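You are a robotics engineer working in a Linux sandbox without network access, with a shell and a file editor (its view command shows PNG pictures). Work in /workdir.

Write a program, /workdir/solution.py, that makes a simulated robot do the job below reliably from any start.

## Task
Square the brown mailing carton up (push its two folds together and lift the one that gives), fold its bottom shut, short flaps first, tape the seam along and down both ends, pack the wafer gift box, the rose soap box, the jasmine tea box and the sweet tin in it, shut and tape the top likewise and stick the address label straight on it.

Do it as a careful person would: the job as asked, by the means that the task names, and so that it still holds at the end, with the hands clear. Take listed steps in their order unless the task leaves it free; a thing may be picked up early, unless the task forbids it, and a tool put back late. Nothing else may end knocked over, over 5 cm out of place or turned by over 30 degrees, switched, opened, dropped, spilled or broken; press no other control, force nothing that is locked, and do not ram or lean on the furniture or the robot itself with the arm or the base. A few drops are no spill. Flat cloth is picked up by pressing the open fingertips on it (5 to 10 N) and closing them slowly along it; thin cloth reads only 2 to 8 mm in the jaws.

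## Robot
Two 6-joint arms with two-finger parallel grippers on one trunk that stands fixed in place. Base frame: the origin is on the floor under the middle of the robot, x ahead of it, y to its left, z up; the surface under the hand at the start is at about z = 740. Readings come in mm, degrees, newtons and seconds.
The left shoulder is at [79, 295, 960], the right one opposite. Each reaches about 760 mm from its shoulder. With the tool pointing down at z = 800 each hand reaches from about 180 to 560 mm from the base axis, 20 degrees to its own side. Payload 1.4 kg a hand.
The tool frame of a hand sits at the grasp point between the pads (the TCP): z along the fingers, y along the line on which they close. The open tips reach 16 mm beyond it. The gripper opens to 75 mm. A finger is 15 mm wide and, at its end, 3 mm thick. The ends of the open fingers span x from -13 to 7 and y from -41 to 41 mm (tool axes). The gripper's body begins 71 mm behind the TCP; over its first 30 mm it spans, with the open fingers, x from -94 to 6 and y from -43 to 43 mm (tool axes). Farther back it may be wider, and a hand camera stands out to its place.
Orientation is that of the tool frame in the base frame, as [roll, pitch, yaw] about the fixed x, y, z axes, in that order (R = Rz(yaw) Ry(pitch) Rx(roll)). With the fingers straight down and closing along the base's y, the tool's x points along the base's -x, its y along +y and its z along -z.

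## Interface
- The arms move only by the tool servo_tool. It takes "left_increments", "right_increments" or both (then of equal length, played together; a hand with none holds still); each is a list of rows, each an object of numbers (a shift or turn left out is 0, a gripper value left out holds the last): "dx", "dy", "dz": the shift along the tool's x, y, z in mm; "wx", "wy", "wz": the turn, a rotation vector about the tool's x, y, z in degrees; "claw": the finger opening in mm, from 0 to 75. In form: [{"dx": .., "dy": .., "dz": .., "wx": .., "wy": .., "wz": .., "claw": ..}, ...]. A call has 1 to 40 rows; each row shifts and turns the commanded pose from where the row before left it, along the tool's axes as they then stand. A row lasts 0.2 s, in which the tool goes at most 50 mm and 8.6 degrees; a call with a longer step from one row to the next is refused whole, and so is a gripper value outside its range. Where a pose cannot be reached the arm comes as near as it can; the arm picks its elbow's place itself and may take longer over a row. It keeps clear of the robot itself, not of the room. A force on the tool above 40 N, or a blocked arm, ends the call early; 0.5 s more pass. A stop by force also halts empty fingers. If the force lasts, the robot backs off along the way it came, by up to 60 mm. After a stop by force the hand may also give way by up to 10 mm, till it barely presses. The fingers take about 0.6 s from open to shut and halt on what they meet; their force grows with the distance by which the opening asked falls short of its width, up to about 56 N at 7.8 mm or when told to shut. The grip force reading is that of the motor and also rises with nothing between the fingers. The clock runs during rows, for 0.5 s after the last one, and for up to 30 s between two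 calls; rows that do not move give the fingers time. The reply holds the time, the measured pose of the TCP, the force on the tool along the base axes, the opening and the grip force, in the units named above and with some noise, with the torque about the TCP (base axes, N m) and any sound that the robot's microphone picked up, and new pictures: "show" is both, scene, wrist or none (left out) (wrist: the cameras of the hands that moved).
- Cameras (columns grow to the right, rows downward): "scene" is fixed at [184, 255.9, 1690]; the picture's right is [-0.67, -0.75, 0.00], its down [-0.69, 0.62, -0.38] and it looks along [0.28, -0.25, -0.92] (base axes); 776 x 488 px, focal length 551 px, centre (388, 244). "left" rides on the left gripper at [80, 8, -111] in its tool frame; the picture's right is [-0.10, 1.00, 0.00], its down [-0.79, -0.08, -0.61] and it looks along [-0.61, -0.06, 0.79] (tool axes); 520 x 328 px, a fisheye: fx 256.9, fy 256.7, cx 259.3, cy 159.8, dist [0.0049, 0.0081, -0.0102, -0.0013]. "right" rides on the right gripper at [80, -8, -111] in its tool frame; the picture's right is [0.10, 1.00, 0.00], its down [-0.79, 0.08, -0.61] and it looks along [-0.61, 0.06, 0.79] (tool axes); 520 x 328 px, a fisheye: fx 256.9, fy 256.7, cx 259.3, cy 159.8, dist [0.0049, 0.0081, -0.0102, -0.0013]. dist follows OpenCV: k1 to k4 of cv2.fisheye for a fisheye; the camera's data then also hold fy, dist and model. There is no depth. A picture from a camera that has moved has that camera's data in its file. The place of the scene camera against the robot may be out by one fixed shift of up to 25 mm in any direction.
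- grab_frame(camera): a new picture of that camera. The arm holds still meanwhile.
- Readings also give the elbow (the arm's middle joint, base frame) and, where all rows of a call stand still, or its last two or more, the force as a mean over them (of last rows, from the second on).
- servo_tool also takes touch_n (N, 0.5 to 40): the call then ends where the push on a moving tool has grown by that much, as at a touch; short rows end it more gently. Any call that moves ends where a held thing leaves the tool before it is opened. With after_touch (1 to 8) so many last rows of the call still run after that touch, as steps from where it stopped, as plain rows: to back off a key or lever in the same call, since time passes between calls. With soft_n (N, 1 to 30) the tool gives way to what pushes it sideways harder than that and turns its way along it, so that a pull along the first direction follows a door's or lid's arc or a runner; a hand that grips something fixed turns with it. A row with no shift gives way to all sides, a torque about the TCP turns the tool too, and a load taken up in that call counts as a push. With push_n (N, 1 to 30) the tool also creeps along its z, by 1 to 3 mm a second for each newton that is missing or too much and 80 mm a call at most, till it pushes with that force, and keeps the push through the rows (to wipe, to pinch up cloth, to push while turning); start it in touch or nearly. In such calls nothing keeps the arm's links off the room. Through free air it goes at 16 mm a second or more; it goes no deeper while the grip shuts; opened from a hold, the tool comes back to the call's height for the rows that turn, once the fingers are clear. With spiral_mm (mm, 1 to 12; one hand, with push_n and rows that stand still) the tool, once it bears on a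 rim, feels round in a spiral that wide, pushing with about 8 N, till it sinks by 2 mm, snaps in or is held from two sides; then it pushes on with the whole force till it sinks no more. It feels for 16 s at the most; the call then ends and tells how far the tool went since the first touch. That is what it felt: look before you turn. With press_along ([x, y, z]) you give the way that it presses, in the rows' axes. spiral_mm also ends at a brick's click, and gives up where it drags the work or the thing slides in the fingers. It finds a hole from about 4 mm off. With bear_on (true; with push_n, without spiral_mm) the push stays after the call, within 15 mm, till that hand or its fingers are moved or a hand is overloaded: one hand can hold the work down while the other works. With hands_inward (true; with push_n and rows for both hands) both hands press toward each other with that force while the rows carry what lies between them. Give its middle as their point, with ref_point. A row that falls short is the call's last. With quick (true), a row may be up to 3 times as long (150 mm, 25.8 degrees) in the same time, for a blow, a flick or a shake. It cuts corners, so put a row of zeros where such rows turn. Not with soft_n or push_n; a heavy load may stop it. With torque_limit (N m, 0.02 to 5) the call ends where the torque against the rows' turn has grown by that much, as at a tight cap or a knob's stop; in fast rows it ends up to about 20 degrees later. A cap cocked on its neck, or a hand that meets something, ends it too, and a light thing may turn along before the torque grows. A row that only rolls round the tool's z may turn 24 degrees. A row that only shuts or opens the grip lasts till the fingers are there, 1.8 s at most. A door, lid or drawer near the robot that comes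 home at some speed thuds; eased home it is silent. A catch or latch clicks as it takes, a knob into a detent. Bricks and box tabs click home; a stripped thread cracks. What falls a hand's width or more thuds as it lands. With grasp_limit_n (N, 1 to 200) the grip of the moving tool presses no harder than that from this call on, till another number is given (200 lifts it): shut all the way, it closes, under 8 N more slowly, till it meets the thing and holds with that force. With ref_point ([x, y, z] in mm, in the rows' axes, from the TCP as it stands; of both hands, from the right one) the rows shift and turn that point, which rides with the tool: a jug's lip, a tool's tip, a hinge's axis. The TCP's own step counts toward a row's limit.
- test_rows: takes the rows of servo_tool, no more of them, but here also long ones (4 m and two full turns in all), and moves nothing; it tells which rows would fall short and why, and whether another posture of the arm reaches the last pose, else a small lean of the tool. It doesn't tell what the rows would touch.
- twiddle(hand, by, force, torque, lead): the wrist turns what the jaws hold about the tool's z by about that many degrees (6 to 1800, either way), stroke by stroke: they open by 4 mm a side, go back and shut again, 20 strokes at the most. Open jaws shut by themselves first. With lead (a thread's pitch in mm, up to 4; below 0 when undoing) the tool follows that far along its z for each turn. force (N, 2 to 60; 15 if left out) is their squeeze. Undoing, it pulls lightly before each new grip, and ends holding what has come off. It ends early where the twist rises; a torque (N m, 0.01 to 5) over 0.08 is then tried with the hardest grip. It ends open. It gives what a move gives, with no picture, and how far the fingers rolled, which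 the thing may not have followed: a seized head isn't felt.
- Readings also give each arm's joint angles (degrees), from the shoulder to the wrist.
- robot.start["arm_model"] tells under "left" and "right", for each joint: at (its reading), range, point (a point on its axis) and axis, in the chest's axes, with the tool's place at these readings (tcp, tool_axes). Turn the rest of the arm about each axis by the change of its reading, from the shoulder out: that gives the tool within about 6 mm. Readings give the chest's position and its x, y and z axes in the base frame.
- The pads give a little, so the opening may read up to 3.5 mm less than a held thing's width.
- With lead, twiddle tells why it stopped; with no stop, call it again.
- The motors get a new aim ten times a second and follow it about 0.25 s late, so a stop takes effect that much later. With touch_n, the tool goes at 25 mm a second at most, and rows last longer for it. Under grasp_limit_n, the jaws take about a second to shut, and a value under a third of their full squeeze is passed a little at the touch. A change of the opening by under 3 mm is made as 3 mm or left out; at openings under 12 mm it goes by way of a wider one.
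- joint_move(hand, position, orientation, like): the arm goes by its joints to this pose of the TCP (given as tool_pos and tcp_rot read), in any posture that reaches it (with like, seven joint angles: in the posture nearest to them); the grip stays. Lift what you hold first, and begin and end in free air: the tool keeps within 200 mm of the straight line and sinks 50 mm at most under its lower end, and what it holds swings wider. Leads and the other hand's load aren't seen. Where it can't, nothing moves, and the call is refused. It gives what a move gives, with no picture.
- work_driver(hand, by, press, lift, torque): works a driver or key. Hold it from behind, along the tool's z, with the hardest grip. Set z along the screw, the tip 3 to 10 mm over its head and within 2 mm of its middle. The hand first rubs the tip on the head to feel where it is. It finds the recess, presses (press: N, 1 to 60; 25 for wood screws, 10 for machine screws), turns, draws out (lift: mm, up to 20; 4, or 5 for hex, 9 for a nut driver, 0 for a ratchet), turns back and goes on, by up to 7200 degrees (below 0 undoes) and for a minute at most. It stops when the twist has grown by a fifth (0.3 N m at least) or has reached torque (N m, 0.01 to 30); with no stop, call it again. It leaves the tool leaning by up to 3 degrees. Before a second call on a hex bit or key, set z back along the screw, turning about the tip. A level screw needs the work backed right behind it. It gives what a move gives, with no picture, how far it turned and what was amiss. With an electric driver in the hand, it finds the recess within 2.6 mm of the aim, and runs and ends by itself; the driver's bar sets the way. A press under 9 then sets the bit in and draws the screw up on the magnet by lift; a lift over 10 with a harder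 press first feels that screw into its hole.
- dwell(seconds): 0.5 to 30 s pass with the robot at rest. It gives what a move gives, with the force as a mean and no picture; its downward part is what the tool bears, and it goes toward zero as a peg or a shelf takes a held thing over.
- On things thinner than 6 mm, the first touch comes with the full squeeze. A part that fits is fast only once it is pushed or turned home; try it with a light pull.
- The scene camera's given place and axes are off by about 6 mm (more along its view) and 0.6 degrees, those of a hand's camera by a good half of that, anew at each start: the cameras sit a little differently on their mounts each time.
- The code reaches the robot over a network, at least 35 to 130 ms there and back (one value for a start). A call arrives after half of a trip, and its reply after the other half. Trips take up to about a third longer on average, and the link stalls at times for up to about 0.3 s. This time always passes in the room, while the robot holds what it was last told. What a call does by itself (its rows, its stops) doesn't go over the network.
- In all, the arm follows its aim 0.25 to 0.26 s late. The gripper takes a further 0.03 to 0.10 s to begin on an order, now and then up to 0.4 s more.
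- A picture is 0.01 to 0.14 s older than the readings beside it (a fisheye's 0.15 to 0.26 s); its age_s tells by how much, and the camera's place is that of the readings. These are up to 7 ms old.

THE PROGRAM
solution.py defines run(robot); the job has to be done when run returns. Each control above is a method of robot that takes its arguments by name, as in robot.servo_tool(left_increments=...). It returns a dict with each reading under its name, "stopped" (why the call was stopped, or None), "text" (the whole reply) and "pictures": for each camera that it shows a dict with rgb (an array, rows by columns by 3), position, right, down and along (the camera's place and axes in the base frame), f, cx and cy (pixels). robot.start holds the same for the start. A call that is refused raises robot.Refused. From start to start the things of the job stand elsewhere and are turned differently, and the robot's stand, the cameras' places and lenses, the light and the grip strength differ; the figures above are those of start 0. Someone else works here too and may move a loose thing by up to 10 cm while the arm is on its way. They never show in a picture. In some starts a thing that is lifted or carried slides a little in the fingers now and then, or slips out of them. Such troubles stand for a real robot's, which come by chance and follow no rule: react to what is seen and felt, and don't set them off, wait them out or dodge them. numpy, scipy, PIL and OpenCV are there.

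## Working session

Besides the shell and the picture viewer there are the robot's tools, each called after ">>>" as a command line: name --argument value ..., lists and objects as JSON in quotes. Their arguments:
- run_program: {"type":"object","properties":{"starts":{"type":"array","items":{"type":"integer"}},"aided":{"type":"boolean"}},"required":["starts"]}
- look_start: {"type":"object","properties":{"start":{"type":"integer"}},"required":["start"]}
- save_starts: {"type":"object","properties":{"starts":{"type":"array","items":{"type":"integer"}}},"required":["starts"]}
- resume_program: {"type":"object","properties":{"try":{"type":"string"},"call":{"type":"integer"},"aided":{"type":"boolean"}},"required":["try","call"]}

Start 0 reads:
t: 0.0
left_tool_pos: [322.7, 229.0, 954.6]
left_tcp_rot: [179.7, 0.1, -180.0]
left_contact_force: [0.2, -0.2, 0.9]
left_torque: [0.01, 0.02, -0.01]
left_opening: 75.0
left_gripper_force: 0.2
left_joint angles: [13.2, 9.5, 0.0, 100.0, 70.5, 90.3, 13.2]
left_elbow: [122.0, 284.9, 1219.9]
right_tool_pos: [322.4, -90.9, 954.1]
right_tcp_rot: [179.8, 0.4, -179.9]
right_contact_force: [0.3, 1.0, -0.9]
right_torque: [-0.03, 0.04, 0.06]
right_opening: 75.0
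right_gripper_force: 0.1
right_joint angles: [34.3, 21.6, 0.0, 84.6, 73.3, 90.1, 34.2]
right_elbow: [157.0, -234.1, 1205.0]
chest position: [0.1, 0.1, 960.0]
chest axes: [[1.0, 0.0002, 0.0], [-0.0002, 1.0, 0.0], [0.0, 0.0, 1.0]]
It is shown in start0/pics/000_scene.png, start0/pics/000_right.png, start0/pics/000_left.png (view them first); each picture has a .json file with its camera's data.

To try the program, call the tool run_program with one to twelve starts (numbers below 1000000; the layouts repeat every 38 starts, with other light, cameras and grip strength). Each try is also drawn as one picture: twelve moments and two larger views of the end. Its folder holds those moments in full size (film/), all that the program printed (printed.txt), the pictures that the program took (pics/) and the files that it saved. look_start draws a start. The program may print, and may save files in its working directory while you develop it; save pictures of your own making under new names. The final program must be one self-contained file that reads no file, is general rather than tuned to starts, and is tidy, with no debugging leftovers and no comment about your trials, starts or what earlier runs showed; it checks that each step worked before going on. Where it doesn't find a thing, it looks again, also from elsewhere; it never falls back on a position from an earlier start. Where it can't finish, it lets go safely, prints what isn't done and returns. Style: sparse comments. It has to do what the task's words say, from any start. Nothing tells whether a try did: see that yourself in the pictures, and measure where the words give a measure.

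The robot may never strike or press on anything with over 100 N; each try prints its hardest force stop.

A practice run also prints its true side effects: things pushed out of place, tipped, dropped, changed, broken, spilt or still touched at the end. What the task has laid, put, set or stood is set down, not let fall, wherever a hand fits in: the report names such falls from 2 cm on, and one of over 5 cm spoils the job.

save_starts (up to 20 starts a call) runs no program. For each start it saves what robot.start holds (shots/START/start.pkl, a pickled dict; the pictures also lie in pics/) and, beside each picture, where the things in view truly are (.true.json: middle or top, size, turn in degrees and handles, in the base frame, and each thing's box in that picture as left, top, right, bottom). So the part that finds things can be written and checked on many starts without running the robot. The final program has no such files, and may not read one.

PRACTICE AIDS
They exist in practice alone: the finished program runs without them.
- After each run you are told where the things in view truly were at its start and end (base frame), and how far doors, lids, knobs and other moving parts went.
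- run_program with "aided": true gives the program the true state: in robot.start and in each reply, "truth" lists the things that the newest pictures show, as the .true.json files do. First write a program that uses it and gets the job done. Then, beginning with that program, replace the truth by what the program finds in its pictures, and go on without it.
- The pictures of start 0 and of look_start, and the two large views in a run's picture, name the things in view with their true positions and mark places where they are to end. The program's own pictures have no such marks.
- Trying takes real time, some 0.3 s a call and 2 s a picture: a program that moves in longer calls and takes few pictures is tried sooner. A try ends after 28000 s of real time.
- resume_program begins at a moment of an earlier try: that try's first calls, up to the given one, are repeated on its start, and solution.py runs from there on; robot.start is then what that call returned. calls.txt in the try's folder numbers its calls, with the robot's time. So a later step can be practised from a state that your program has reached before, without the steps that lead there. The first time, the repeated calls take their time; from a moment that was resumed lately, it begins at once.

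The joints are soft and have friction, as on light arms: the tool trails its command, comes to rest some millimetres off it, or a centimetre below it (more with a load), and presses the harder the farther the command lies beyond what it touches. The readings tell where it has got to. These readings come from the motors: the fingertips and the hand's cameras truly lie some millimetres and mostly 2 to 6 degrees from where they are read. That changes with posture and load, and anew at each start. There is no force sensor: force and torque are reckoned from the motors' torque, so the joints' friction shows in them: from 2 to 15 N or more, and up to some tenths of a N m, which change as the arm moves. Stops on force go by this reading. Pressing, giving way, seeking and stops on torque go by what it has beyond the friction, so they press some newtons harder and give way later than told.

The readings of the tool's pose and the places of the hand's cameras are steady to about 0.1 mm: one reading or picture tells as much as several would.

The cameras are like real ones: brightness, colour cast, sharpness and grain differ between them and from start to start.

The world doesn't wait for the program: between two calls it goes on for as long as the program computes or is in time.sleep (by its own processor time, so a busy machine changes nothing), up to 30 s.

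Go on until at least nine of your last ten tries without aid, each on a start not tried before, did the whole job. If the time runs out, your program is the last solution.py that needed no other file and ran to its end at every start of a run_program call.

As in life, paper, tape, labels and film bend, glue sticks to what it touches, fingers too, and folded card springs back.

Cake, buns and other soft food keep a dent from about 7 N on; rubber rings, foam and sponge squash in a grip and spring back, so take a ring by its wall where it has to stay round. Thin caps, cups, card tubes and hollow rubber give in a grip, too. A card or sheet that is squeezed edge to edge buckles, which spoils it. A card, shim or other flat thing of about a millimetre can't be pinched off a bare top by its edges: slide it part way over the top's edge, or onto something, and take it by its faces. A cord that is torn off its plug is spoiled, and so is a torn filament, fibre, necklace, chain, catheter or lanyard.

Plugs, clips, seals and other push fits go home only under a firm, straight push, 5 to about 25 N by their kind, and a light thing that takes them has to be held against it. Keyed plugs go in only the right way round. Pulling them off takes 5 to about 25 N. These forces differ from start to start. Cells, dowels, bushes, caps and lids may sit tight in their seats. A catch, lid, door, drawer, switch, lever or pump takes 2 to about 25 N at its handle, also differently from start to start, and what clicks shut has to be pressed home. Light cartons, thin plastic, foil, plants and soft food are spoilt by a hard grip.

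```bash
cd /workdir; ls -laR . | head -50; cat start0/pics/*.json; nproc; free -g; python3 -V; pip list 2>/dev/null
```

```text
.:
total 16
drwxr-xr-x  4 agent agent 4096 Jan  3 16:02 .
drwxr-xr-x 22 root  root  4096 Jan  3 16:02 ..
drwxr-xr-x  2 agent agent 4096 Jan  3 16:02 pics
drwxr-xr-x  3 agent agent 4096 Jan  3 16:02 start0

./pics:
total 8
drwxr-xr-x 2 agent agent 4096 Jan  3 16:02 .
drwxr-xr-x 4 agent agent 4096 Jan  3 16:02 ..

./start0:
total 12
drwxr-xr-x 3 agent agent 4096 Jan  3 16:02 .
drwxr-xr-x 4 agent agent 4096 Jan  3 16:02 ..
drwxr-xr-x 2 agent agent 4096 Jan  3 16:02 pics

./start0/pics:
total 1076
drwxr-xr-x 2 agent agent   4096 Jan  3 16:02 .
drwxr-xr-x 3 agent agent   4096 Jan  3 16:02 ..
-rw-r--r-- 1 agent agent    272 Jan  1  1970 000_left.json
-rw-r--r-- 1 agent agent 252695 Jan  1  1970 000_left.png
-rw-r--r-- 1 agent agent    270 Jan  1  1970 000_right.json
-rw-r--r-- 1 agent agent 240911 Jan  1  1970 000_right.png
-rw-r--r-- 1 agent agent    196 Jan  1  1970 000_scene.json
-rw-r--r-- 1 agent agent 583377 Jan  1  1970 000_scene.png
{"position": [242.1, 237.0, 1065.8], "right": [0.0961, 0.9954, 0.005], "down": [0.7864, -0.0789, 0.6128], "along": [0.6103, -0.055, -0.7902], "f": 256.9, "cx": 259.3, "cy": 159.8, "fy": 256.7, "dist": [0.0049, 0.0081, -0.0102, -0.0013], "model": "fisheye", "age_s": 0.226}{"position": [241.5, -99.9, 1065.7], "right": [-0.1005, 0.995, 0.003], "down": [0.7824, 0.0772, 0.618], "along": [0.6146, 0.0644, -0.7862], "f": 256.9, "cx": 259.3, "cy": 159.8, "fy": 256.7, "dist": [0.0049, 0.0081, -0.0102, -0.0013], "model": "fisheye", "age_s": 0.222}{"position": [184.0, 255.9, 1690.0], "right": [-0.6651, -0.7467, 0.0], "down": [-0.6906, 0.6151, -0.3804], "along": [0.2841, -0.253, -0.9248], "f": 550.8, "cx": 388.0, "cy": 244.0,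 "age_s": 0.029}2
               total        used        free      shared  buff/cache   available
Mem:               3           0           3           0           0           3
Swap:              0           0           0
Python 3.13.15
```

View /workdir/start0/pics/000_scene.png

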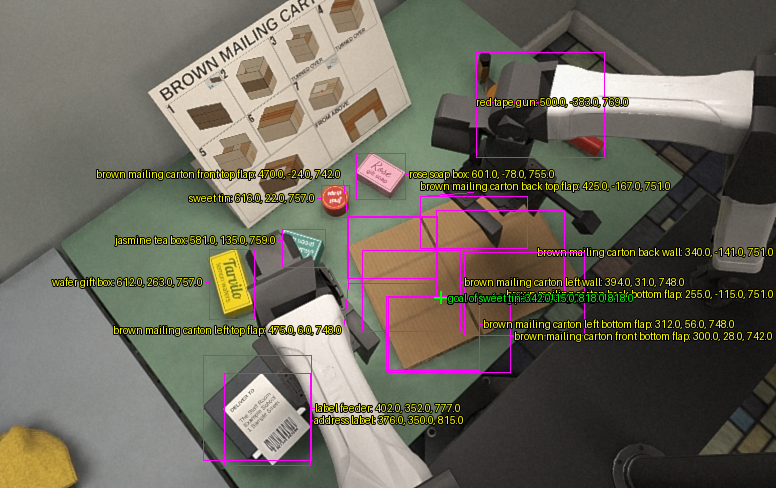

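View /workdir/start0/pics/000_left.png

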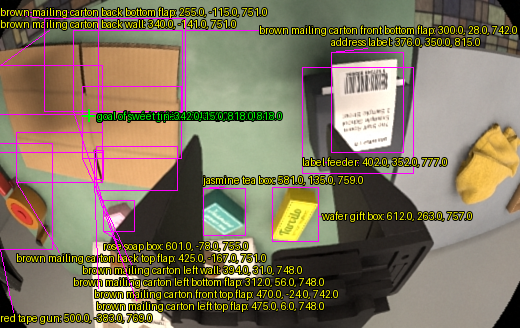

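View /workdir/start0/pics/000_right.png

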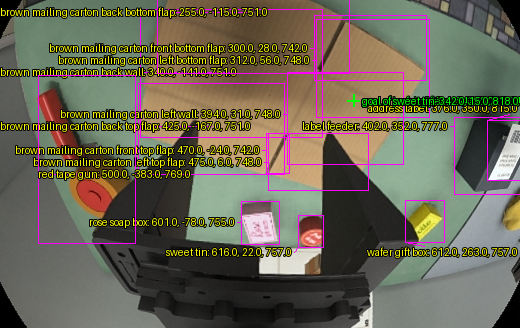

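>>> save_starts --starts '[0,1,2,3,4,5,6,7,8,9,10,11,12,13,14,15,16,17,18,19]'

```text
shots/0: start.pkl, pics/000_scene.true.json, pics/000_right.true.json, pics/000_left.true.json
shots/1: start.pkl, pics/000_scene.true.json, pics/000_right.true.json, pics/000_left.true.json
shots/2: start.pkl, pics/000_scene.true.json, pics/000_right.true.json, pics/000_left.true.json
shots/3: start.pkl, pics/000_scene.true.json, pics/000_right.true.json, pics/000_left.true.json
shots/4: start.pkl, pics/000_scene.true.json, pics/000_right.true.json, pics/000_left.true.json
shots/5: start.pkl, pics/000_scene.true.json, pics/000_right.true.json, pics/000_left.true.json
shots/6: start.pkl, pics/000_scene.true.json, pics/000_right.true.json, pics/000_left.true.json
shots/7: start.pkl, pics/000_scene.true.json, pics/000_right.true.json, pics/000_left.true.json
shots/8: start.pkl, pics/000_scene.true.json, pics/000_right.true.json, pics/000_left.true.json
shots/9: start.pkl, pics/000_scene.true.json, pics/000_right.true.json, pics/000_left.true.json
shots/10: start.pkl, pics/000_scene.true.json, pics/000_right.true.json, pics/000_left.true.json
shots/11: start.pkl, pics/000_scene.true.json, pics/000_right.true.json, pics/000_left.true.json
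shots/12: start.pkl, pics/000_scene.true.json, pics/000_right.true.json, pics/000_left.true.json
shots/13: start.pkl, pics/000_scene.true.json, pics/000_right.true.json, pics/000_left.true.json
shots/14: start.pkl, pics/000_scene.true.json, pics/000_right.true.json, pics/000_left.true.json
shots/15: start.pkl, pics/000_scene.true.json, pics/000_right.true.json, pics/000_left.true.json
shots/16: start.pkl, pics/000_scene.true.json, pics/000_right.true.json, pics/000_left.true.json
shots/17: start.pkl, pics/000_scene.true.json, pics/000_right.true.json, pics/000_left.true.json
shots/18: start.pkl, pics/000_scene.true.json, pics/000_right.true.json, pics/000_left.true.json
shots/19: start.pkl, pics/000_scene.true.json, pics/000_right.true.json, pics/000_left.true.json
```

```bash
cd /workdir; python3 -c "
import numpy, scipy, cv2, PIL; print(numpy.__version__, scipy.__version__, cv2.__version__, PIL.__version__)"; python3 -c "import matplotlib" ; python3 -c "import mujoco"; ls shots | head -50; ls -R shots/0
```

```text
2.3.5 1.16.1 4.12.0 12.3.0
0
1
10
11
12
13
14
15
16
17
18
19
2
3
4
5
6
7
8
9
shots/0:
pics
start.pkl

shots/0/pics:
000_left.json
000_left.png
000_left.true.json
000_right.json
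000_right.png
000_right.true.json
000_scene.json
000_scene.png
000_scene.true.jsonTraceback (most recent call last):
  File "<string>", line 1, in <module>
    import matplotlib
ModuleNotFoundError: No module named 'matplotlib'
```

```bash
cd /workdir; cat shots/0/pics/000_scene.true.json | python3 -m json.tool --compact | head -c 6000; echo; python3 -c "
import pickle
d=pickle.load(open('shots/0/start.pkl','rb'))
for k,v in d.items():
    if k=='pictures':
        print({c:{kk:(vv if kk!='rgb' else vv.shape) for kk,vv in p.items()} for c,p in v.items()})
    else: print(k,':',v)
"
```

```text
{"time_s":0.0,"things":[{"name":"wafer gift box","centre":[612.0,263.0,757.0],"size":[110.0,50.0,34.0],"yaw":159.0,"tilt":0,"foot_top_z":[740.0,774.0],"box":[209,249,254,319]},{"name":"brown mailing carton inside","top":[342.0,15.0,818.0],"size":[198.0,138.0],"yaw":-107.0},{"name":"rose soap box","centre":[601.0,-78.0,755.0],"size":[80.0,52.0,30.0],"yaw":-165.0,"tilt":0,"foot_top_z":[740.0,770.0],"box":[356,153,405,199]},{"name":"jasmine tea box","centre":[581.0,135.0,759.0],"size":[75.0,50.0,38.0],"yaw":31.0,"tilt":0,"foot_top_z":[740.0,778.0],"box":[282,229,325,267]},{"name":"sweet tin","centre":[616.0,22.0,757.0],"size":[52.0,52.0,35.0],"yaw":54.0,"tilt":0,"foot_top_z":[740.0,775.0],"box":[321,185,349,217]},{"name":"address label","centre":[376.0,350.0,815.0],"size":[76.0,114.0,0.0],"yaw":-86.0,"tilt":0,"foot_top_z":[814.0,816.0],"box":[224,373,310,465]},{"name":"brown mailing carton back wall","centre":[340.0,-141.0,751.0],"moves":"turns","axis":[-0.96,0.3,0.0],"pivot":[309.0,-241.0,749.0],"now":178.0,"shut_open":[90.0,0.0],"box":[436,210,564,298]},{"name":"brown mailing carton back bottom flap","centre":[255.0,-115.0,751.0],"handles":[[217.0,-138.0,751.0]],"moves":"turns","axis":[-0.3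,-0.96,0.0],"pivot":[292.0,-126.0,751.0],"now":0.0,"shut_open":[90.0,0.0],"box":[464,252,584,335]},{"name":"label feeder","centre":[402.0,352.0,777.0],"size":[120.0,118.0,75.0],"yaw":-86.0,"tilt":0,"foot_top_z":[740.0,815.0],"box":[203,355,311,460]},{"name":"brown mailing carton back top flap","centre":[425.0,-167.0,751.0],"handles":[[454.0,-176.0,751.0]],"moves":"turns","axis":[0.3,0.96,0.0],"pivot":[389.0,-156.0,751.0],"now":0.0,"shut_open":[90.0,0.0],"box":[420,196,527,248]},{"name":"brown mailing carton front bottom flap","centre":[300.0,28.0,742.0],"handles":[[281.0,70.0,742.0]],"moves":"turns","axis":[0.3,0.96,0.0],"pivot":[336.0,17.0,742.0],"now":0.0,"shut_open":[90.0,0.0],"box":[388,297,510,372]},{"name":"brown mailing carton left wall","centre":[394.0,31.0,748.0],"moves":"turns","axis":[-0.96,0.3,0.0],"pivot":[371.0,-41.0,749.0],"now":2.0,"shut_open":[90.0,0.0],"box":[362,250,460,331]},{"name":"brown mailing carton left bottom flap","centre":[312.0,56.0,748.0],"handles":[[277.0,42.0,749.0]],"moves":"turns","axis":[-0.3,-0.95,0.03],"pivot":[349.0,45.0,748.0],"now":0.0,"shut_open":[90.0,0.0],"box":[386,296,479,370]},{"name":"brown mailing carton front top flap","centre":[470.0,-24.0,742.0],"handles":[[498.0,-33.0,742.0]],"moves":"turns","axis":[-0.3,-0.96,0.0],"pivot":[433.0,-13.0,742.0],"now":0.0,"shut_open":[90.0,0.0],"box":[347,216,437,278]},{"name":"brown mailing carton left top flap","centre":[475.0,6.0,748.0],"handles":[[503.0,-3.0,748.0]],"moves":"turns","axis":[0.3,0.95,-0.03],"pivot":[438.0,17.0,748.0],"now":0.0,"shut_open":[90.0,0.0],"box":[348,217,436,283]},{"name":"red tape gun","centre":[500.0,-383.0,769.0],"size":[307.0,125.0,58.0],"yaw":11.0,"tilt":0,"foot_top_z":[740.0,798.0],"handles":[[412.0,-418.0,769.0]],"box":[476,52,604,157]}]}

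stopped : None
text : t: 0.0
left_tool_pos: [322.7, 229.0, 954.6]
left_tcp_rot: [179.7, 0.1, -180.0]
left_contact_force: [0.2, -0.2, 0.9]
left_torque: [0.01, 0.02, -0.01]
left_opening: 75.0
left_gripper_force: 0.2
left_joint angles: [13.2, 9.5, 0.0, 100.0, 70.5, 90.3, 13.2]
left_elbow: [122.0, 284.9, 1219.9]
right_tool_pos: [322.4, -90.9, 954.1]
right_tcp_rot: [179.8, 0.4, -179.9]
right_contact_force: [0.3, 1.0, -0.9]
right_torque: [-0.03, 0.04, 0.06]
right_opening: 75.0
right_gripper_force: 0.1
right_joint angles: [34.3, 21.6, 0.0, 84.6, 73.3, 90.1, 34.2]
right_elbow: [157.0, -234.1, 1205.0]
chest position: [0.1, 0.1, 960.0]
chest axes: [[1.0, 0.0002, 0.0], [-0.0002, 1.0, 0.0], [0.0, 0.0, 1.0]]
t : 0.0
left_tool_pos : [322.7, 229.0, 954.6]
left_tcp_rot : [179.7, 0.1, -180.0]
left_contact_force : [0.2, -0.2, 0.9]
left_torque : [0.01, 0.02, -0.01]
left_opening : 75.0
left_gripper_force : 0.2
left_joint angles : [13.2, 9.5, 0.0, 100.0, 70.5, 90.3, 13.2]
left_elbow : [122.0, 284.9, 1219.9]
right_tool_pos : [322.4, -90.9, 954.1]
right_tcp_rot : [179.8, 0.4, -179.9]
right_contact_force : [0.3, 1.0, -0.9]
right_torque : [-0.03, 0.04, 0.06]
right_opening : 75.0
right_gripper_force : 0.1
right_joint angles : [34.3, 21.6, 0.0, 84.6, 73.3, 90.1, 34.2]
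right_elbow : [157.0, -234.1, 1205.0]
chest position : [0.1, 0.1, 960.0]
chest axes : [[1.0, 0.0002, 0.0], [-0.0002, 1.0, 0.0], [0.0, 0.0, 1.0]]
{'scene': {'position': array([ 184. ,  255.9, 1690. ]), 'right': array([-0.6651, -0.7467,  0.    ]), 'down': array([-0.6906,  0.6151, -0.3804]), 'along': array([ 0.2841, -0.253 , -0.9248]), 'f': 550.8, 'cx': 388.0, 'cy': 244.0, 'age_s': 0.029, 'rgb': (488, 776, 3)}, 'right': {'position': array([ 241.5,  -99.9, 1065.7]), 'right': array([-0.1005,  0.995 ,  0.003 ]), 'down': array([0.7824, 0.0772, 0.618 ]), 'along': array([ 0.6146,  0.0644, -0.7862]), 'f': 256.9, 'cx': 259.3, 'cy': 159.8, 'fy': 256.7, 'dist': array([ 0.0049,  0.0081, -0.0102, -0.0013]), 'model': 'fisheye', 'age_s': 0.222, 'rgb': (328, 520, 3)}, 'left': {'position': array([ 242.1,  237. , 1065.8]), 'right': array([0.0961, 0.9954, 0.005 ]), 'down': array([ 0.7864, -0.0789,  0.6128]), 'along': array([ 0.6103, -0.055 , -0.7902]), 'f': 256.9, 'cx': 259.3, 'cy': 159.8, 'fy': 256.7, 'dist': array([ 0.0049,  0.0081, -0.0102, -0.0013]), 'model': 'fisheye', 'age_s': 0.226, 'rgb': (328, 520, 3)}}
arm_model : {'left': {'at': [13.17, 9.53, 0.0, 99.98, 70.46, 90.28, 13.2], 'range': [[-148.0, 173.0], [-88.0, 118.0], [0.0, 0.0], [2.0, 175.0], [-88.0, 88.0], [2.0, 178.0], [-118.0, 118.0]], 'point': [[60.0, 300.0, -40.9], [79.5, 295.4, 0.0], [79.5, 295.4, 0.0], [122.0, 285.5, 260.4], [366.4, 228.3, 235.1], [404.9, 219.3, 161.1], [366.5, 228.4, 125.8]], 'axis': [[0.0, 0.0, -1.0], [0.2279, 0.9737, 0.0], [0.0, 0.0, 0.0], [0.2279, 0.9737, 0.0], [0.2279, 0.9737, 0.0], [0.9737, -0.2279, 0.0004], [-0.0015, -0.0047, 1.0]], 'slides': [False, False, False, False, False, False, False], 'tcp': [322.7, 229.0, -5.3], 'tool_axes': [[-1.0, -0.0004, -0.0015], [-0.0004, 1.0, 0.0047], [0.0015, 0.0047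, -1.0]]}, 'right': {'at': [34.35, 21.59, 0.0, 84.6, 73.34, 90.06, 34.21], 'range': [[-148.0, 173.0], [-88.0, 118.0], [0.0, 0.0], [2.0, 175.0], [-88.0, 88.0], [2.0, 178.0], [-118.0, 118.0]], 'point': [[60.0, -300.0, -40.9], [76.5, -288.7, 0.0], [76.5, -288.7, 0.0], [156.7, -233.9, 245.5], [364.8, -91.7, 234.8], [397.9, -69.1, 161.1], [365.6, -91.2, 125.5]], 'axis': [[0.0, 0.0, 1.0], [-0.5642, 0.8256, 0.0], [0.0, 0.0, 0.0], [-0.5642, 0.8256, 0.0], [-0.5642, 0.8256, 0.0], [-0.8256, -0.5642, -0.0083], [0.0075, 0.0038, -1.0]], 'slides': [False, False, False, False, False, False, False], 'tcp': [322.5, -90.8, -5.8], 'tool_axes': [[-1.0, -0.0024, -0.0075], [-0.0024, 1.0, 0.0037], [0.0075, 0.0038, -1.0]]}}
```

View /workdir/shots/0/pics/000_scene.png

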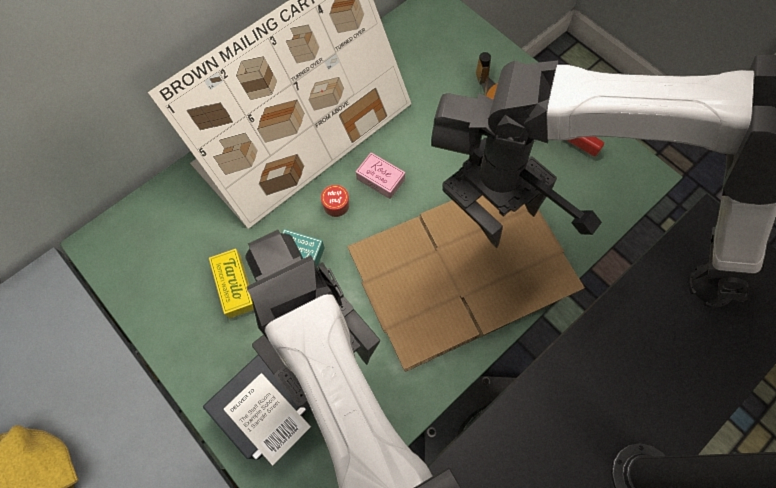

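```bash
cd /workdir; mkdir -p v; cat > mont.py <<'EOF'
import sys,cv2,numpy as np
def mont(files,cols,scale=1.0,labels=None):
    ims=[cv2.imread(f) if isinstance(f,str) else f for f in files]
    h=max(i.shape[0] for i in ims); w=max(i.shape[1] for i in ims)
    out=[]
    for k,i in enumerate(ims):
        c=np.zeros((h,w,3),np.uint8); c[:i.shape[0],:i.shape[1]]=i
        c=cv2.resize(c,None,fx=scale,fy=scale,interpolation=cv2.INTER_AREA if scale<1 else cv2.INTER_CUBIC)
        if labels: cv2.putText(c,str(labels[k]),(4,16),0,0.5,(0,255,255),1)
        out.append(c)
    while len(out)%cols: out.append(np.zeros_like(out[0]))
    return np.vstack([np.hstack(out[i:i+cols]) for i in range(0,len(out),cols)])
if __name__=='__main__':
    o,cols,scale=sys.argv[1],int(sys.argv[2]),float(sys.argv[3])
    fs=sys.argv[4:]
    cv2.imwrite(o,mont(fs,cols,scale,[f.split('/')[-1][:-4] if 'shots' not in f else f.split('/')[1] for f in fs]))
EOF
python3 mont.py v/a.png 3 0.75 shots/{1,2,3,4,5,6,7,8,9}/pics/000_scene.png
python3 -c "
import cv2
i=cv2.imread('shots/0/pics/000_scene.png')[0:240,140:420]
cv2.imwrite('v/b.png',cv2.resize(i,None,fx=4,fy=4,interpolation=cv2.INTER_CUBIC))"
python3 - <<'EOF'
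import json
for s in range(20):
    T={}
    for c in ['scene','left','right']:
        for t in json.load(open(f'shots/{s}/pics/000_{c}.true.json'))['things']: T[t['name']]=t
    print(s)
    for n,t in T.items():
        if 'flap' in n: continue
        print('   ',n,t.get('centre',t.get('top')),t.get('size',''),t.get('yaw',''),t.get('axis',''),t.get('pivot',''),t.get('now',''),t.get('handles',''))
    if s>5: break
EOF
```

```text
0
    wafer gift box [612.0, 263.0, 757.0] [110.0, 50.0, 34.0] 159.0    
    brown mailing carton inside [342.0, 15.0, 818.0] [198.0, 138.0] -107.0    
    rose soap box [601.0, -78.0, 755.0] [80.0, 52.0, 30.0] -165.0    
    jasmine tea box [581.0, 135.0, 759.0] [75.0, 50.0, 38.0] 31.0    
    sweet tin [616.0, 22.0, 757.0] [52.0, 52.0, 35.0] 54.0    
    address label [376.0, 350.0, 815.0] [76.0, 114.0, 0.0] -86.0    
    brown mailing carton back wall [340.0, -141.0, 751.0]   [-0.96, 0.3, 0.0] [309.0, -241.0, 749.0] 178.0 
    label feeder [402.0, 352.0, 777.0] [120.0, 118.0, 75.0] -86.0    
    brown mailing carton left wall [394.0, 31.0, 748.0]   [-0.96, 0.3, 0.0] [371.0, -41.0, 749.0] 2.0 
    red tape gun [500.0, -383.0, 769.0] [307.0, 125.0, 58.0] 11.0    [[412.0, -418.0, 769.0]]
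1
    wafer gift box [701.0, 30.0, 757.0] [110.0, 50.0, 34.0] 104.0    
    brown mailing carton inside [339.0, -12.0, 818.0] [198.0, 138.0] -111.0    
    rose soap box [573.0, -183.0, 755.0] [80.0, 52.0, 30.0] 32.0    
    jasmine tea box [590.0, -70.0, 759.0] [75.0, 50.0, 38.0] -159.0    
    sweet tin [511.0, -354.0, 757.0] [52.0, 52.0, 35.0] 105.0    
    address label [353.0, 199.0, 815.0] [76.0, 114.0, 0.0] -104.0    
    label feeder [378.0, 193.0, 777.0] [120.0, 118.0, 75.0] -104.0    
    brown mailing carton left wall [392.0, 0.0, 748.0]   [-0.93, 0.36, 0.0] [365.0, -70.0, 749.0] 2.0 
    brown mailing carton back wall [327.0, -168.0, 751.0]   [-0.93, 0.36, 0.0] [289.0, -266.0, 749.0] 178.0 
2
    brown mailing carton [361.0, 17.0, 742.0] [210.0, 101.0, 4.0] -87.0    
    wafer gift box [474.0, 210.0, 757.0] [110.0, 50.0, 34.0] -13.0    
    brown mailing carton inside [317.0, 15.0, 818.0] [198.0, 138.0] -87.0    
    rose soap box [538.0, -20.0, 755.0] [80.0, 52.0, 30.0] -85.0    
    jasmine tea box [597.0, 94.0, 759.0] [75.0, 50.0, 38.0] 45.0    
    sweet tin [561.0, -122.0, 757.0] [52.0, 52.0, 35.0] -114.0    
    address label [279.0, 268.0, 815.0] [76.0, 114.0, 0.0] -87.0    
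    label feeder [305.0, 269.0, 777.0] [120.0, 118.0, 75.0] -87.0    
    brown mailing carton back wall [368.0, -133.0, 751.0]   [-1.0, -0.05, 0.0] [374.0, -238.0, 749.0] 178.0 
    brown mailing carton left wall [360.0, 47.0, 748.0]   [-1.0, -0.05, 0.0] [363.0, -28.0, 749.0] 2.0 
3
    brown mailing carton [300.0, -162.0, 742.0] [210.0, 101.0, 4.0] -137.0    
    wafer gift box [483.0, 93.0, 757.0] [110.0, 50.0, 34.0] -33.0    
    brown mailing carton inside [270.0, -129.0, 818.0] [198.0, 138.0] -137.0    
    rose soap box [651.0, -125.0, 755.0] [80.0, 52.0, 30.0] -125.0    
    jasmine tea box [475.0, -54.0, 759.0] [75.0, 50.0, 38.0] 59.0    
    sweet tin [542.0, -131.0, 757.0] [52.0, 52.0, 35.0] 173.0    
    address label [289.0, 137.0, 815.0] [76.0, 114.0, 0.0] -119.0    
    brown mailing carton left wall [322.0, -141.0, 748.0]   [-0.68, 0.74, 0.0] [267.0, -192.0, 749.0] 2.0 
    brown mailing carton back wall [190.0, -263.0, 751.0]   [-0.68, 0.74, 0.0] [112.0, -334.0, 749.0] 178.0 
    carton leaflet [569.0, -411.0, 873.0] [420.0, 193.0, 265.0] -116.0    
4
    wafer gift box [492.0, 330.0, 757.0] [110.0, 50.0, 34.0] -74.0    
    brown mailing carton inside [406.0, 90.0, 818.0] [198.0, 138.0] -99.0    
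    rose soap box [676.0, 389.0, 755.0] [80.0, 52.0, 30.0] -162.0    
    jasmine tea box [601.0, 262.0, 759.0] [75.0, 50.0, 38.0] -59.0    
    sweet tin [631.0, -37.0, 757.0] [52.0, 52.0, 35.0] 40.0    
    address label [336.0, 319.0, 815.0] [76.0, 114.0, 0.0] -71.0    
    brown mailing carton back wall [427.0, -65.0, 751.0]   [-0.99, 0.16, 0.0] [410.0, -169.0, 749.0] 178.0 
    brown mailing carton left wall [455.0, 113.0, 748.0]   [-0.99, 0.16, 0.0] [443.0, 39.0, 749.0] 2.0 
    label feeder [361.0, 327.0, 777.0] [120.0, 118.0, 75.0] -71.0    
5
    brown mailing carton [435.0, 128.0, 742.0] [210.0, 101.0, 4.0] -81.0    
    wafer gift box [289.0, 255.0, 757.0] [110.0, 50.0, 34.0] -162.0    
    brown mailing carton inside [391.0, 121.0, 818.0] [198.0, 138.0] -81.0    
    rose soap box [657.0, -80.0, 755.0] [80.0, 52.0, 30.0] 24.0    
    jasmine tea box [636.0, 124.0, 759.0] [75.0, 50.0, 38.0] -113.0    
    sweet tin [696.0, 37.0, 757.0] [52.0, 52.0, 35.0] -152.0    
    address label [326.0, 369.0, 815.0] [76.0, 114.0, 0.0] -81.0    
    label feeder [351.0, 373.0, 777.0] [120.0, 118.0, 75.0] -81.0    
    brown mailing carton left wall [430.0, 158.0, 748.0]   [-0.99, -0.16, 0.0] [442.0, 84.0, 749.0] 2.0 
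    red tape gun [514.0, -275.0, 769.0] [307.0, 125.0, 58.0] 19.0    [[431.0, -322.0, 769.0]]
    brown mailing carton back wall [459.0, -20.0, 751.0]   [-0.99, -0.16, 0.0] [475.0, -123.0, 749.0] 178.0 
6
    brown mailing carton [457.0, 31.0, 742.0] [210.0, 101.0, 4.0] -99.0    
    wafer gift box [629.0, 241.0, 757.0] [110.0, 50.0, 34.0] 99.0    
    brown mailing carton inside [413.0, 38.0, 818.0] [198.0, 138.0] -99.0    
    rose soap box [648.0, -42.0, 755.0] [80.0, 52.0, 30.0] 106.0    
    jasmine tea box [652.0, 75.0, 759.0] [75.0, 50.0, 38.0] -7.0    
    sweet tin [621.0, -165.0, 757.0] [52.0, 52.0, 35.0] -126.0    
    address label [407.0, 268.0, 815.0] [76.0, 114.0, 0.0] -96.0    
    red tape gun [514.0, -357.0, 769.0] [307.0, 125.0, 58.0] 20.0    [[432.0, -406.0, 769.0]]
    label feeder [433.0, 266.0, 777.0] [120.0, 118.0, 75.0] -96.0    
    brown mailing carton right wall [428.0, -147.0, 744.0]   [-0.99, 0.16, 0.0] [440.0, -73.0, 743.0] 2.0 
    brown mailing carton back wall [433.0, -117.0, 751.0]   [-0.99, 0.16, 0.0] [416.0, -221.0, 749.0] 178.0 
```

View /workdir/v/a.png

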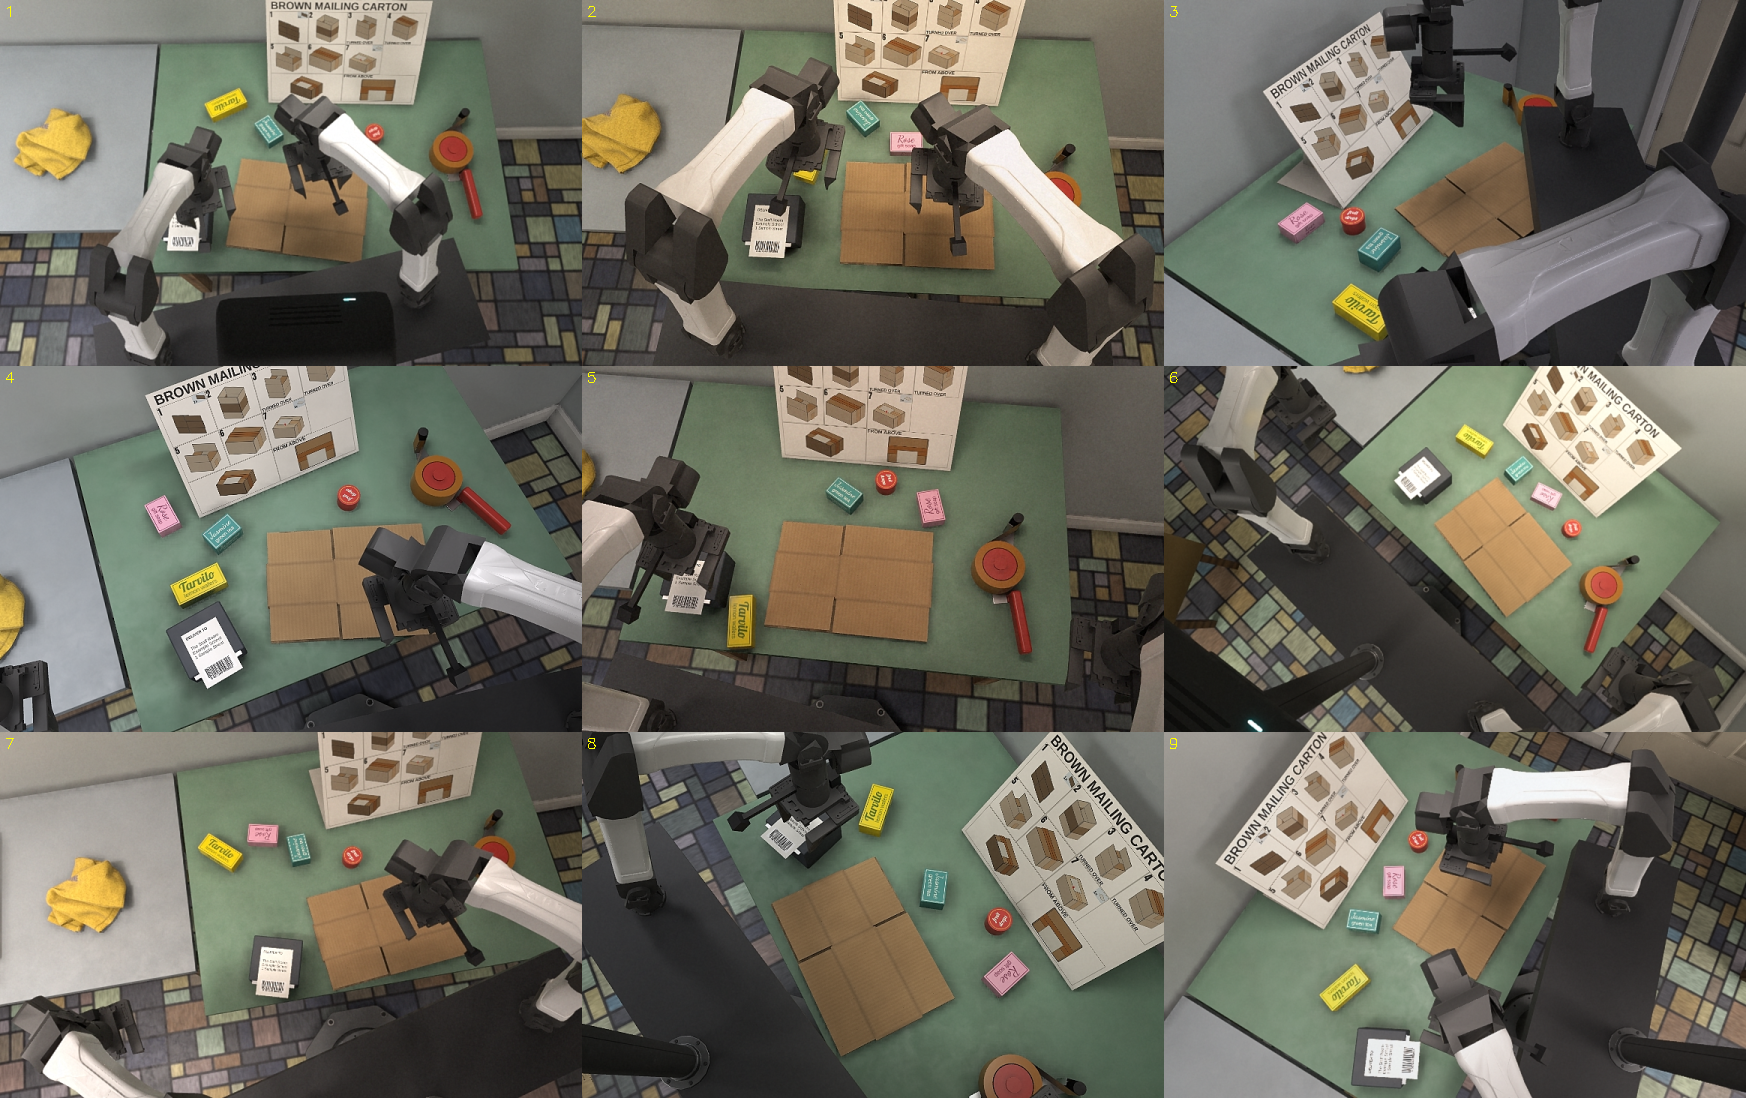

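View /workdir/v/b.png

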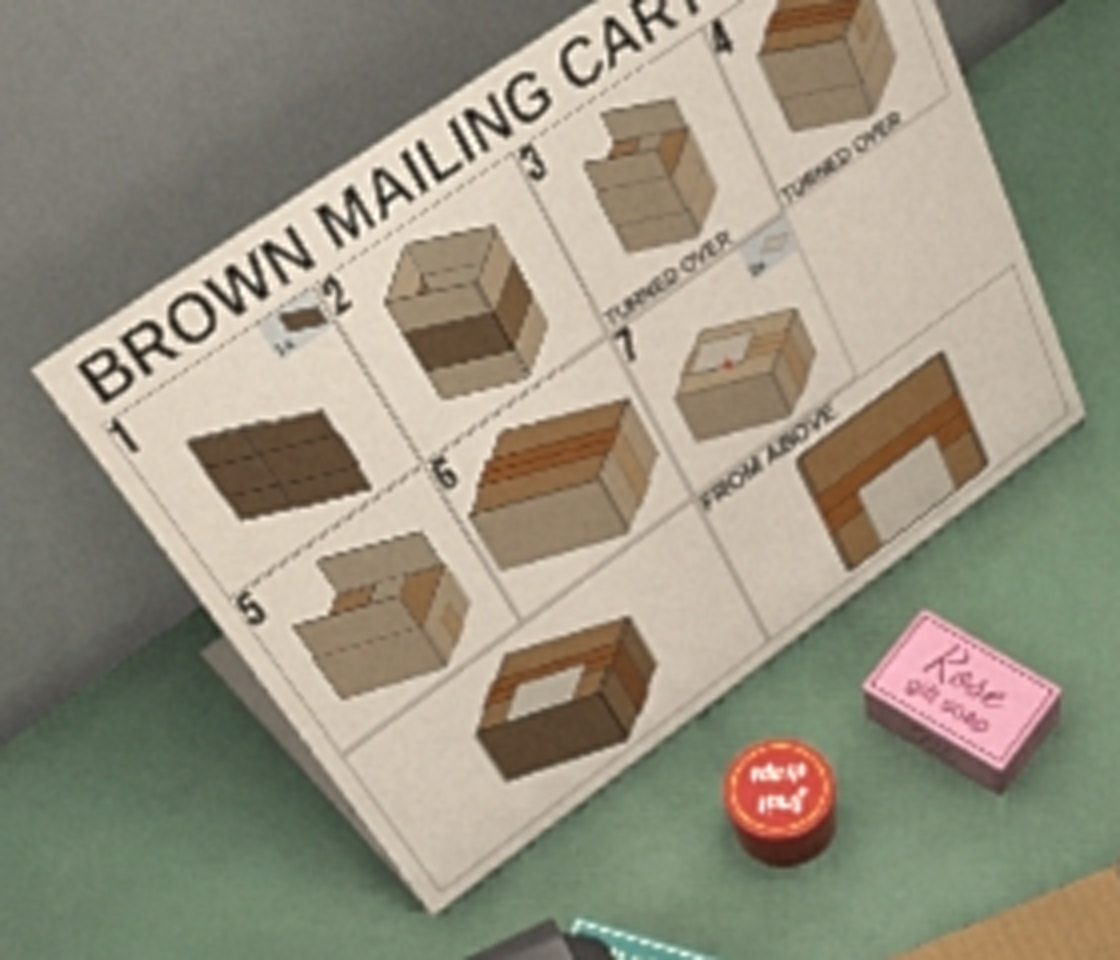

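>>> save_starts --starts '[20,21,22,23,24,25,26,27,28,29,30,31,32,33,34,35,36,37]'

```text
shots/20: start.pkl, pics/000_scene.true.json, pics/000_right.true.json, pics/000_left.true.json
shots/21: start.pkl, pics/000_scene.true.json, pics/000_right.true.json, pics/000_left.true.json
shots/22: start.pkl, pics/000_scene.true.json, pics/000_right.true.json, pics/000_left.true.json
shots/23: start.pkl, pics/000_scene.true.json, pics/000_right.true.json, pics/000_left.true.json
shots/24: start.pkl, pics/000_scene.true.json, pics/000_right.true.json, pics/000_left.true.json
shots/25: start.pkl, pics/000_scene.true.json, pics/000_right.true.json, pics/000_left.true.json
shots/26: start.pkl, pics/000_scene.true.json, pics/000_right.true.json, pics/000_left.true.json
shots/27: start.pkl, pics/000_scene.true.json, pics/000_right.true.json, pics/000_left.true.json
shots/28: start.pkl, pics/000_scene.true.json, pics/000_right.true.json, pics/000_left.true.json
shots/29: start.pkl, pics/000_scene.true.json, pics/000_right.true.json, pics/000_left.true.json
shots/30: start.pkl, pics/000_scene.true.json, pics/000_right.true.json, pics/000_left.true.json
shots/31: start.pkl, pics/000_scene.true.json, pics/000_right.true.json, pics/000_left.true.json
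shots/32: start.pkl, pics/000_scene.true.json, pics/000_right.true.json, pics/000_left.true.json
shots/33: start.pkl, pics/000_scene.true.json, pics/000_right.true.json, pics/000_left.true.json
shots/34: start.pkl, pics/000_scene.true.json, pics/000_right.true.json, pics/000_left.true.json
shots/35: start.pkl, pics/000_scene.true.json, pics/000_right.true.json, pics/000_left.true.json
shots/36: start.pkl, pics/000_scene.true.json, pics/000_right.true.json, pics/000_left.true.json
shots/37: start.pkl, pics/000_scene.true.json, pics/000_right.true.json, pics/000_left.true.json
```

```bash
cd /workdir; python3 mont.py v/a.png 4 0.6 shots/{10,11,12,13,14,15,16,17,18,19,20,21,22,23}/pics/000_scene.png;  python3 mont.py v/b.png 4 0.6 shots/{24,25,26,27,28,29,30,31,32,33,34,35,36,37}/pics/000_scene.png
python3 - <<'EOF'
import json,pickle,numpy as np
for s in range(38):
    T={}
    for c in ['scene','left','right']:
        for t in json.load(open(f'shots/{s}/pics/000_{c}.true.json'))['things']: T[t['name']]=t
    d=pickle.load(open(f'shots/{s}/start.pkl','rb'))
    def f(n):
        t=T.get(n)
        if not t: return '        -        '
        c=t.get('centre',t.get('top'))
        return '%4d %4d %3d %4d'%(c[0],c[1],c[2],t['yaw'])
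    print('%2d'%s,'|'.join(f(n) for n in ['brown mailing carton inside','red tape gun','label feeder','carton leaflet']), T.get('brown mailing carton inside',{}).get('size'), d['chest position'], d['pictures']['scene']['position'], d['pictures']['scene']['f'])
EOF
```

```text
 0  342   15 818 -107| 500 -383 769   11| 402  352 777  -86|        -         [198.0, 138.0] [0.1, 0.1, 960.0] [ 184.   255.9 1690. ] 550.8
 1  339  -12 818 -111|        -        | 378  193 777 -104|        -         [198.0, 138.0] [0.1, -0.0, 959.8] [-9.6000e+00 -1.7000e+00  2.0423e+03] 670.4
 2  317   15 818  -87|        -        | 305  269 777  -87|        -         [198.0, 138.0] [-0.0, 0.1, 960.1] [ 104.8   12.6 1699.3] 533.6
 3  270 -129 818 -137|        -        |        -        | 569 -411 873 -116 [198.0, 138.0] [-0.0, 0.0, 960.1] [ 339.1  594.3 1548.8] 670.4
 4  406   90 818  -99|        -        | 361  327 777  -71|        -         [198.0, 138.0] [-0.0, 0.1, 959.8] [ 159.6  213.2 1733.6] 624.6
 5  391  121 818  -81| 514 -275 769   19| 351  373 777  -81|        -         [198.0, 138.0] [0.1, 0.1, 960.1] [ 160.7  -94.  1733.2] 608.5
 6  413   38 818  -99| 514 -357 769   20| 433  266 777  -96|        -         [198.0, 138.0] [-0.1, -0.1, 959.9] [ 200.3  -72.9 1807.6] 474.7
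 7  350  -40 818  -98| 395 -455 769   -5| 398  178 777 -119|        -         [198.0, 138.0] [0.0, 0.1, 959.9] [ 234.5  183.5 1853.3] 581.2
 8  303   75 818 -102| 347 -395 769  -12| 398  275 777  -82|        -         [198.0, 138.0] [-0.0, 0.1, 960.0] [ 193.1 -239.8 1763.1] 670.4
 9  350 -167 818 -104| 367 -520 769   -2| 447  182 777  -76|        -         [198.0, 138.0] [-0.1, 0.0, 960.0] [ 313.4   72.3 1716.7] 517.9
10  381  -10 818  -93|        -        | 394  263 777 -128|        -         [198.0, 138.0] [-0.0, -0.1, 960.0] [ 335.   292.5 1685.6] 554.8
11  349   62 818  -64| 472 -353 769   17| 373  286 777  -82|        -         [198.0, 138.0] [-0.1, -0.2, 960.2] [ 264.3 -271.6 1740.7] 580.5
12  451 -125 818 -112|        -        |        -        |        -         [198.0, 138.0] [0.1, -0.1, 960.1] [ 336.8  182.2 1805.9] 615.8
13  325  -46 818 -109| 385 -443 769   11| 328  253 777  -79|        -         [198.0, 138.0] [-0.1, 0.1, 960.0] [ 190.4  255.6 1709.4] 536.1
14  392   16 818 -103| 588 -256 769    6| 317  365 777  -72|        -         [198.0, 138.0] [0.1, 0.1, 959.9] [ 277.   197.3 1721. ] 588.9
15  458  135 818  -88| 636 -282 769    6| 416  363 777  -59|        -         [198.0, 138.0] [-0.0, 0.1, 960.0] [ 391.6  292.6 1674.5] 540.1
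16  355  -46 818  -84|        -        | 310  262 777  -92|        -         [198.0, 138.0] [-0.1, -0.0, 960.1] [ 167.5   75.9 1698.5] 540.4
17  424   89 818  -96|        -        | 489  321 777  -69|        -         [198.0, 138.0] [0.0, -0.0, 960.0] [ 402.5   53.5 1749.4] 397.2
18  407  -44 818  -88| 537 -476 769    2| 468  239 777 -100|        -         [198.0, 138.0] [-0.0, 0.1, 959.9] [ 160.7 -110.7 1828.7] 582.6
19  328  -29 818  -78|        -        | 414  236 777  -82|        -         [198.0, 138.0] [0.0, 0.1, 960.0] [ 262.6  306.  1693.4] 584.9
20  305 -183 818 -118| 209 -505 769  -23|        -        |        -         [198.0, 138.0] [0.1, 0.0, 960.1] [ 296.1  147.1 1792.7] 571.6
21  381  -73 818 -105| 399 -432 769  -12|        -        |        -         [198.0, 138.0] [0.1, -0.0, 960.0] [ 300.4  139.6 1860.1] 592.0
22  335   41 818  -83|        -        | 304  294 777  -83|        -         [198.0, 138.0] [0.1, -0.1, 960.0] [ 241.9   32.4 1779.7] 517.3
23  391   -3 818 -111| 411 -486 769  -16| 411  185 777 -108|        -         [198.0, 138.0] [0.2, 0.2, 960.1] [ 195.9 -233.  1735.2] 625.7
24  387  -66 818  -80|        -        | 309  282 777  -88|        -         [198.0, 138.0] [-0.1, 0.1, 959.8] [  38.3  197.  2114.8] 670.4
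25  394  -95 818 -123|        -        |        -        |        -         [198.0, 138.0] [-0.1, 0.2, 960.0] [ 437.3  232.5 1758.3] 607.5
26  316  -77 818  -83| 405 -392 769    6| 435  191 777 -114|        -         [198.0, 138.0] [-0.1, 0.1, 960.1] [ 218.8   54.6 1828.5] 451.5
27  349 -114 818  -87|        -        | 368  263 777  -98|        -         [198.0, 138.0] [0.0, -0.2, 959.8] [ 179.5  119.5 1727.6] 625.7
28  380  -43 818  -68|        -        | 436  210 777 -119|        -         [198.0, 138.0] [-0.0, 0.0, 960.0] [ 105.8  157.  2110.5] 670.4
29  415  -40 818  -95| 434 -455 769    5|        -        |        -         [198.0, 138.0] [-0.1, -0.0, 960.0] [ 279.2  240.9 1788.9] 609.2
30  374  -74 818 -133|        -        |        -        |        -         [198.0, 138.0] [-0.0, 0.1, 960.1] [ 279.3  293.8 1740.6] 625.9
31  356   81 818 -106| 513 -307 769   16| 330  349 777  -87|        -         [198.0, 138.0] [-0.0, -0.1, 960.1] [  38.8  294.1 2036.2] 670.4
32  350   62 818  -90| 431 -402 769   -4| 379  294 777  -86|        -         [198.0, 138.0] [-0.1, -0.0, 960.1] [ 176.3  -12.5 1807.3] 563.1
33  459  -30 818 -100| 449 -446 769    0| 502  221 777 -100|        -         [198.0, 138.0] [-0.0, -0.1, 959.9] [ 292.2 -101.7 1888.9] 619.4
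34  304   60 818  -90| 507 -339 769   -9| 301  285 777  -67|        -         [198.0, 138.0] [0.1, 0.1, 959.9] [ 232.5 -168.4 1802.9] 426.1
35  383    0 818  -94| 411 -414 769    6| 403  254 777  -94|        -         [198.0, 138.0] [0.0, -0.0, 960.2] [  30.4  189.4 2016.6] 670.4
36  358  -43 818  -90|        -        | 348  214 777  -85|        -         [198.0, 138.0] [-0.0, 0.0, 959.9] [ 107.5  649.7 1301.9] 670.4
37  303   30 818  -82|        -        | 268  282 777  -82|        -         [198.0, 138.0] [-0.1, -0.1, 959.9] [ 121.   140.5 1702.6] 555.1
```

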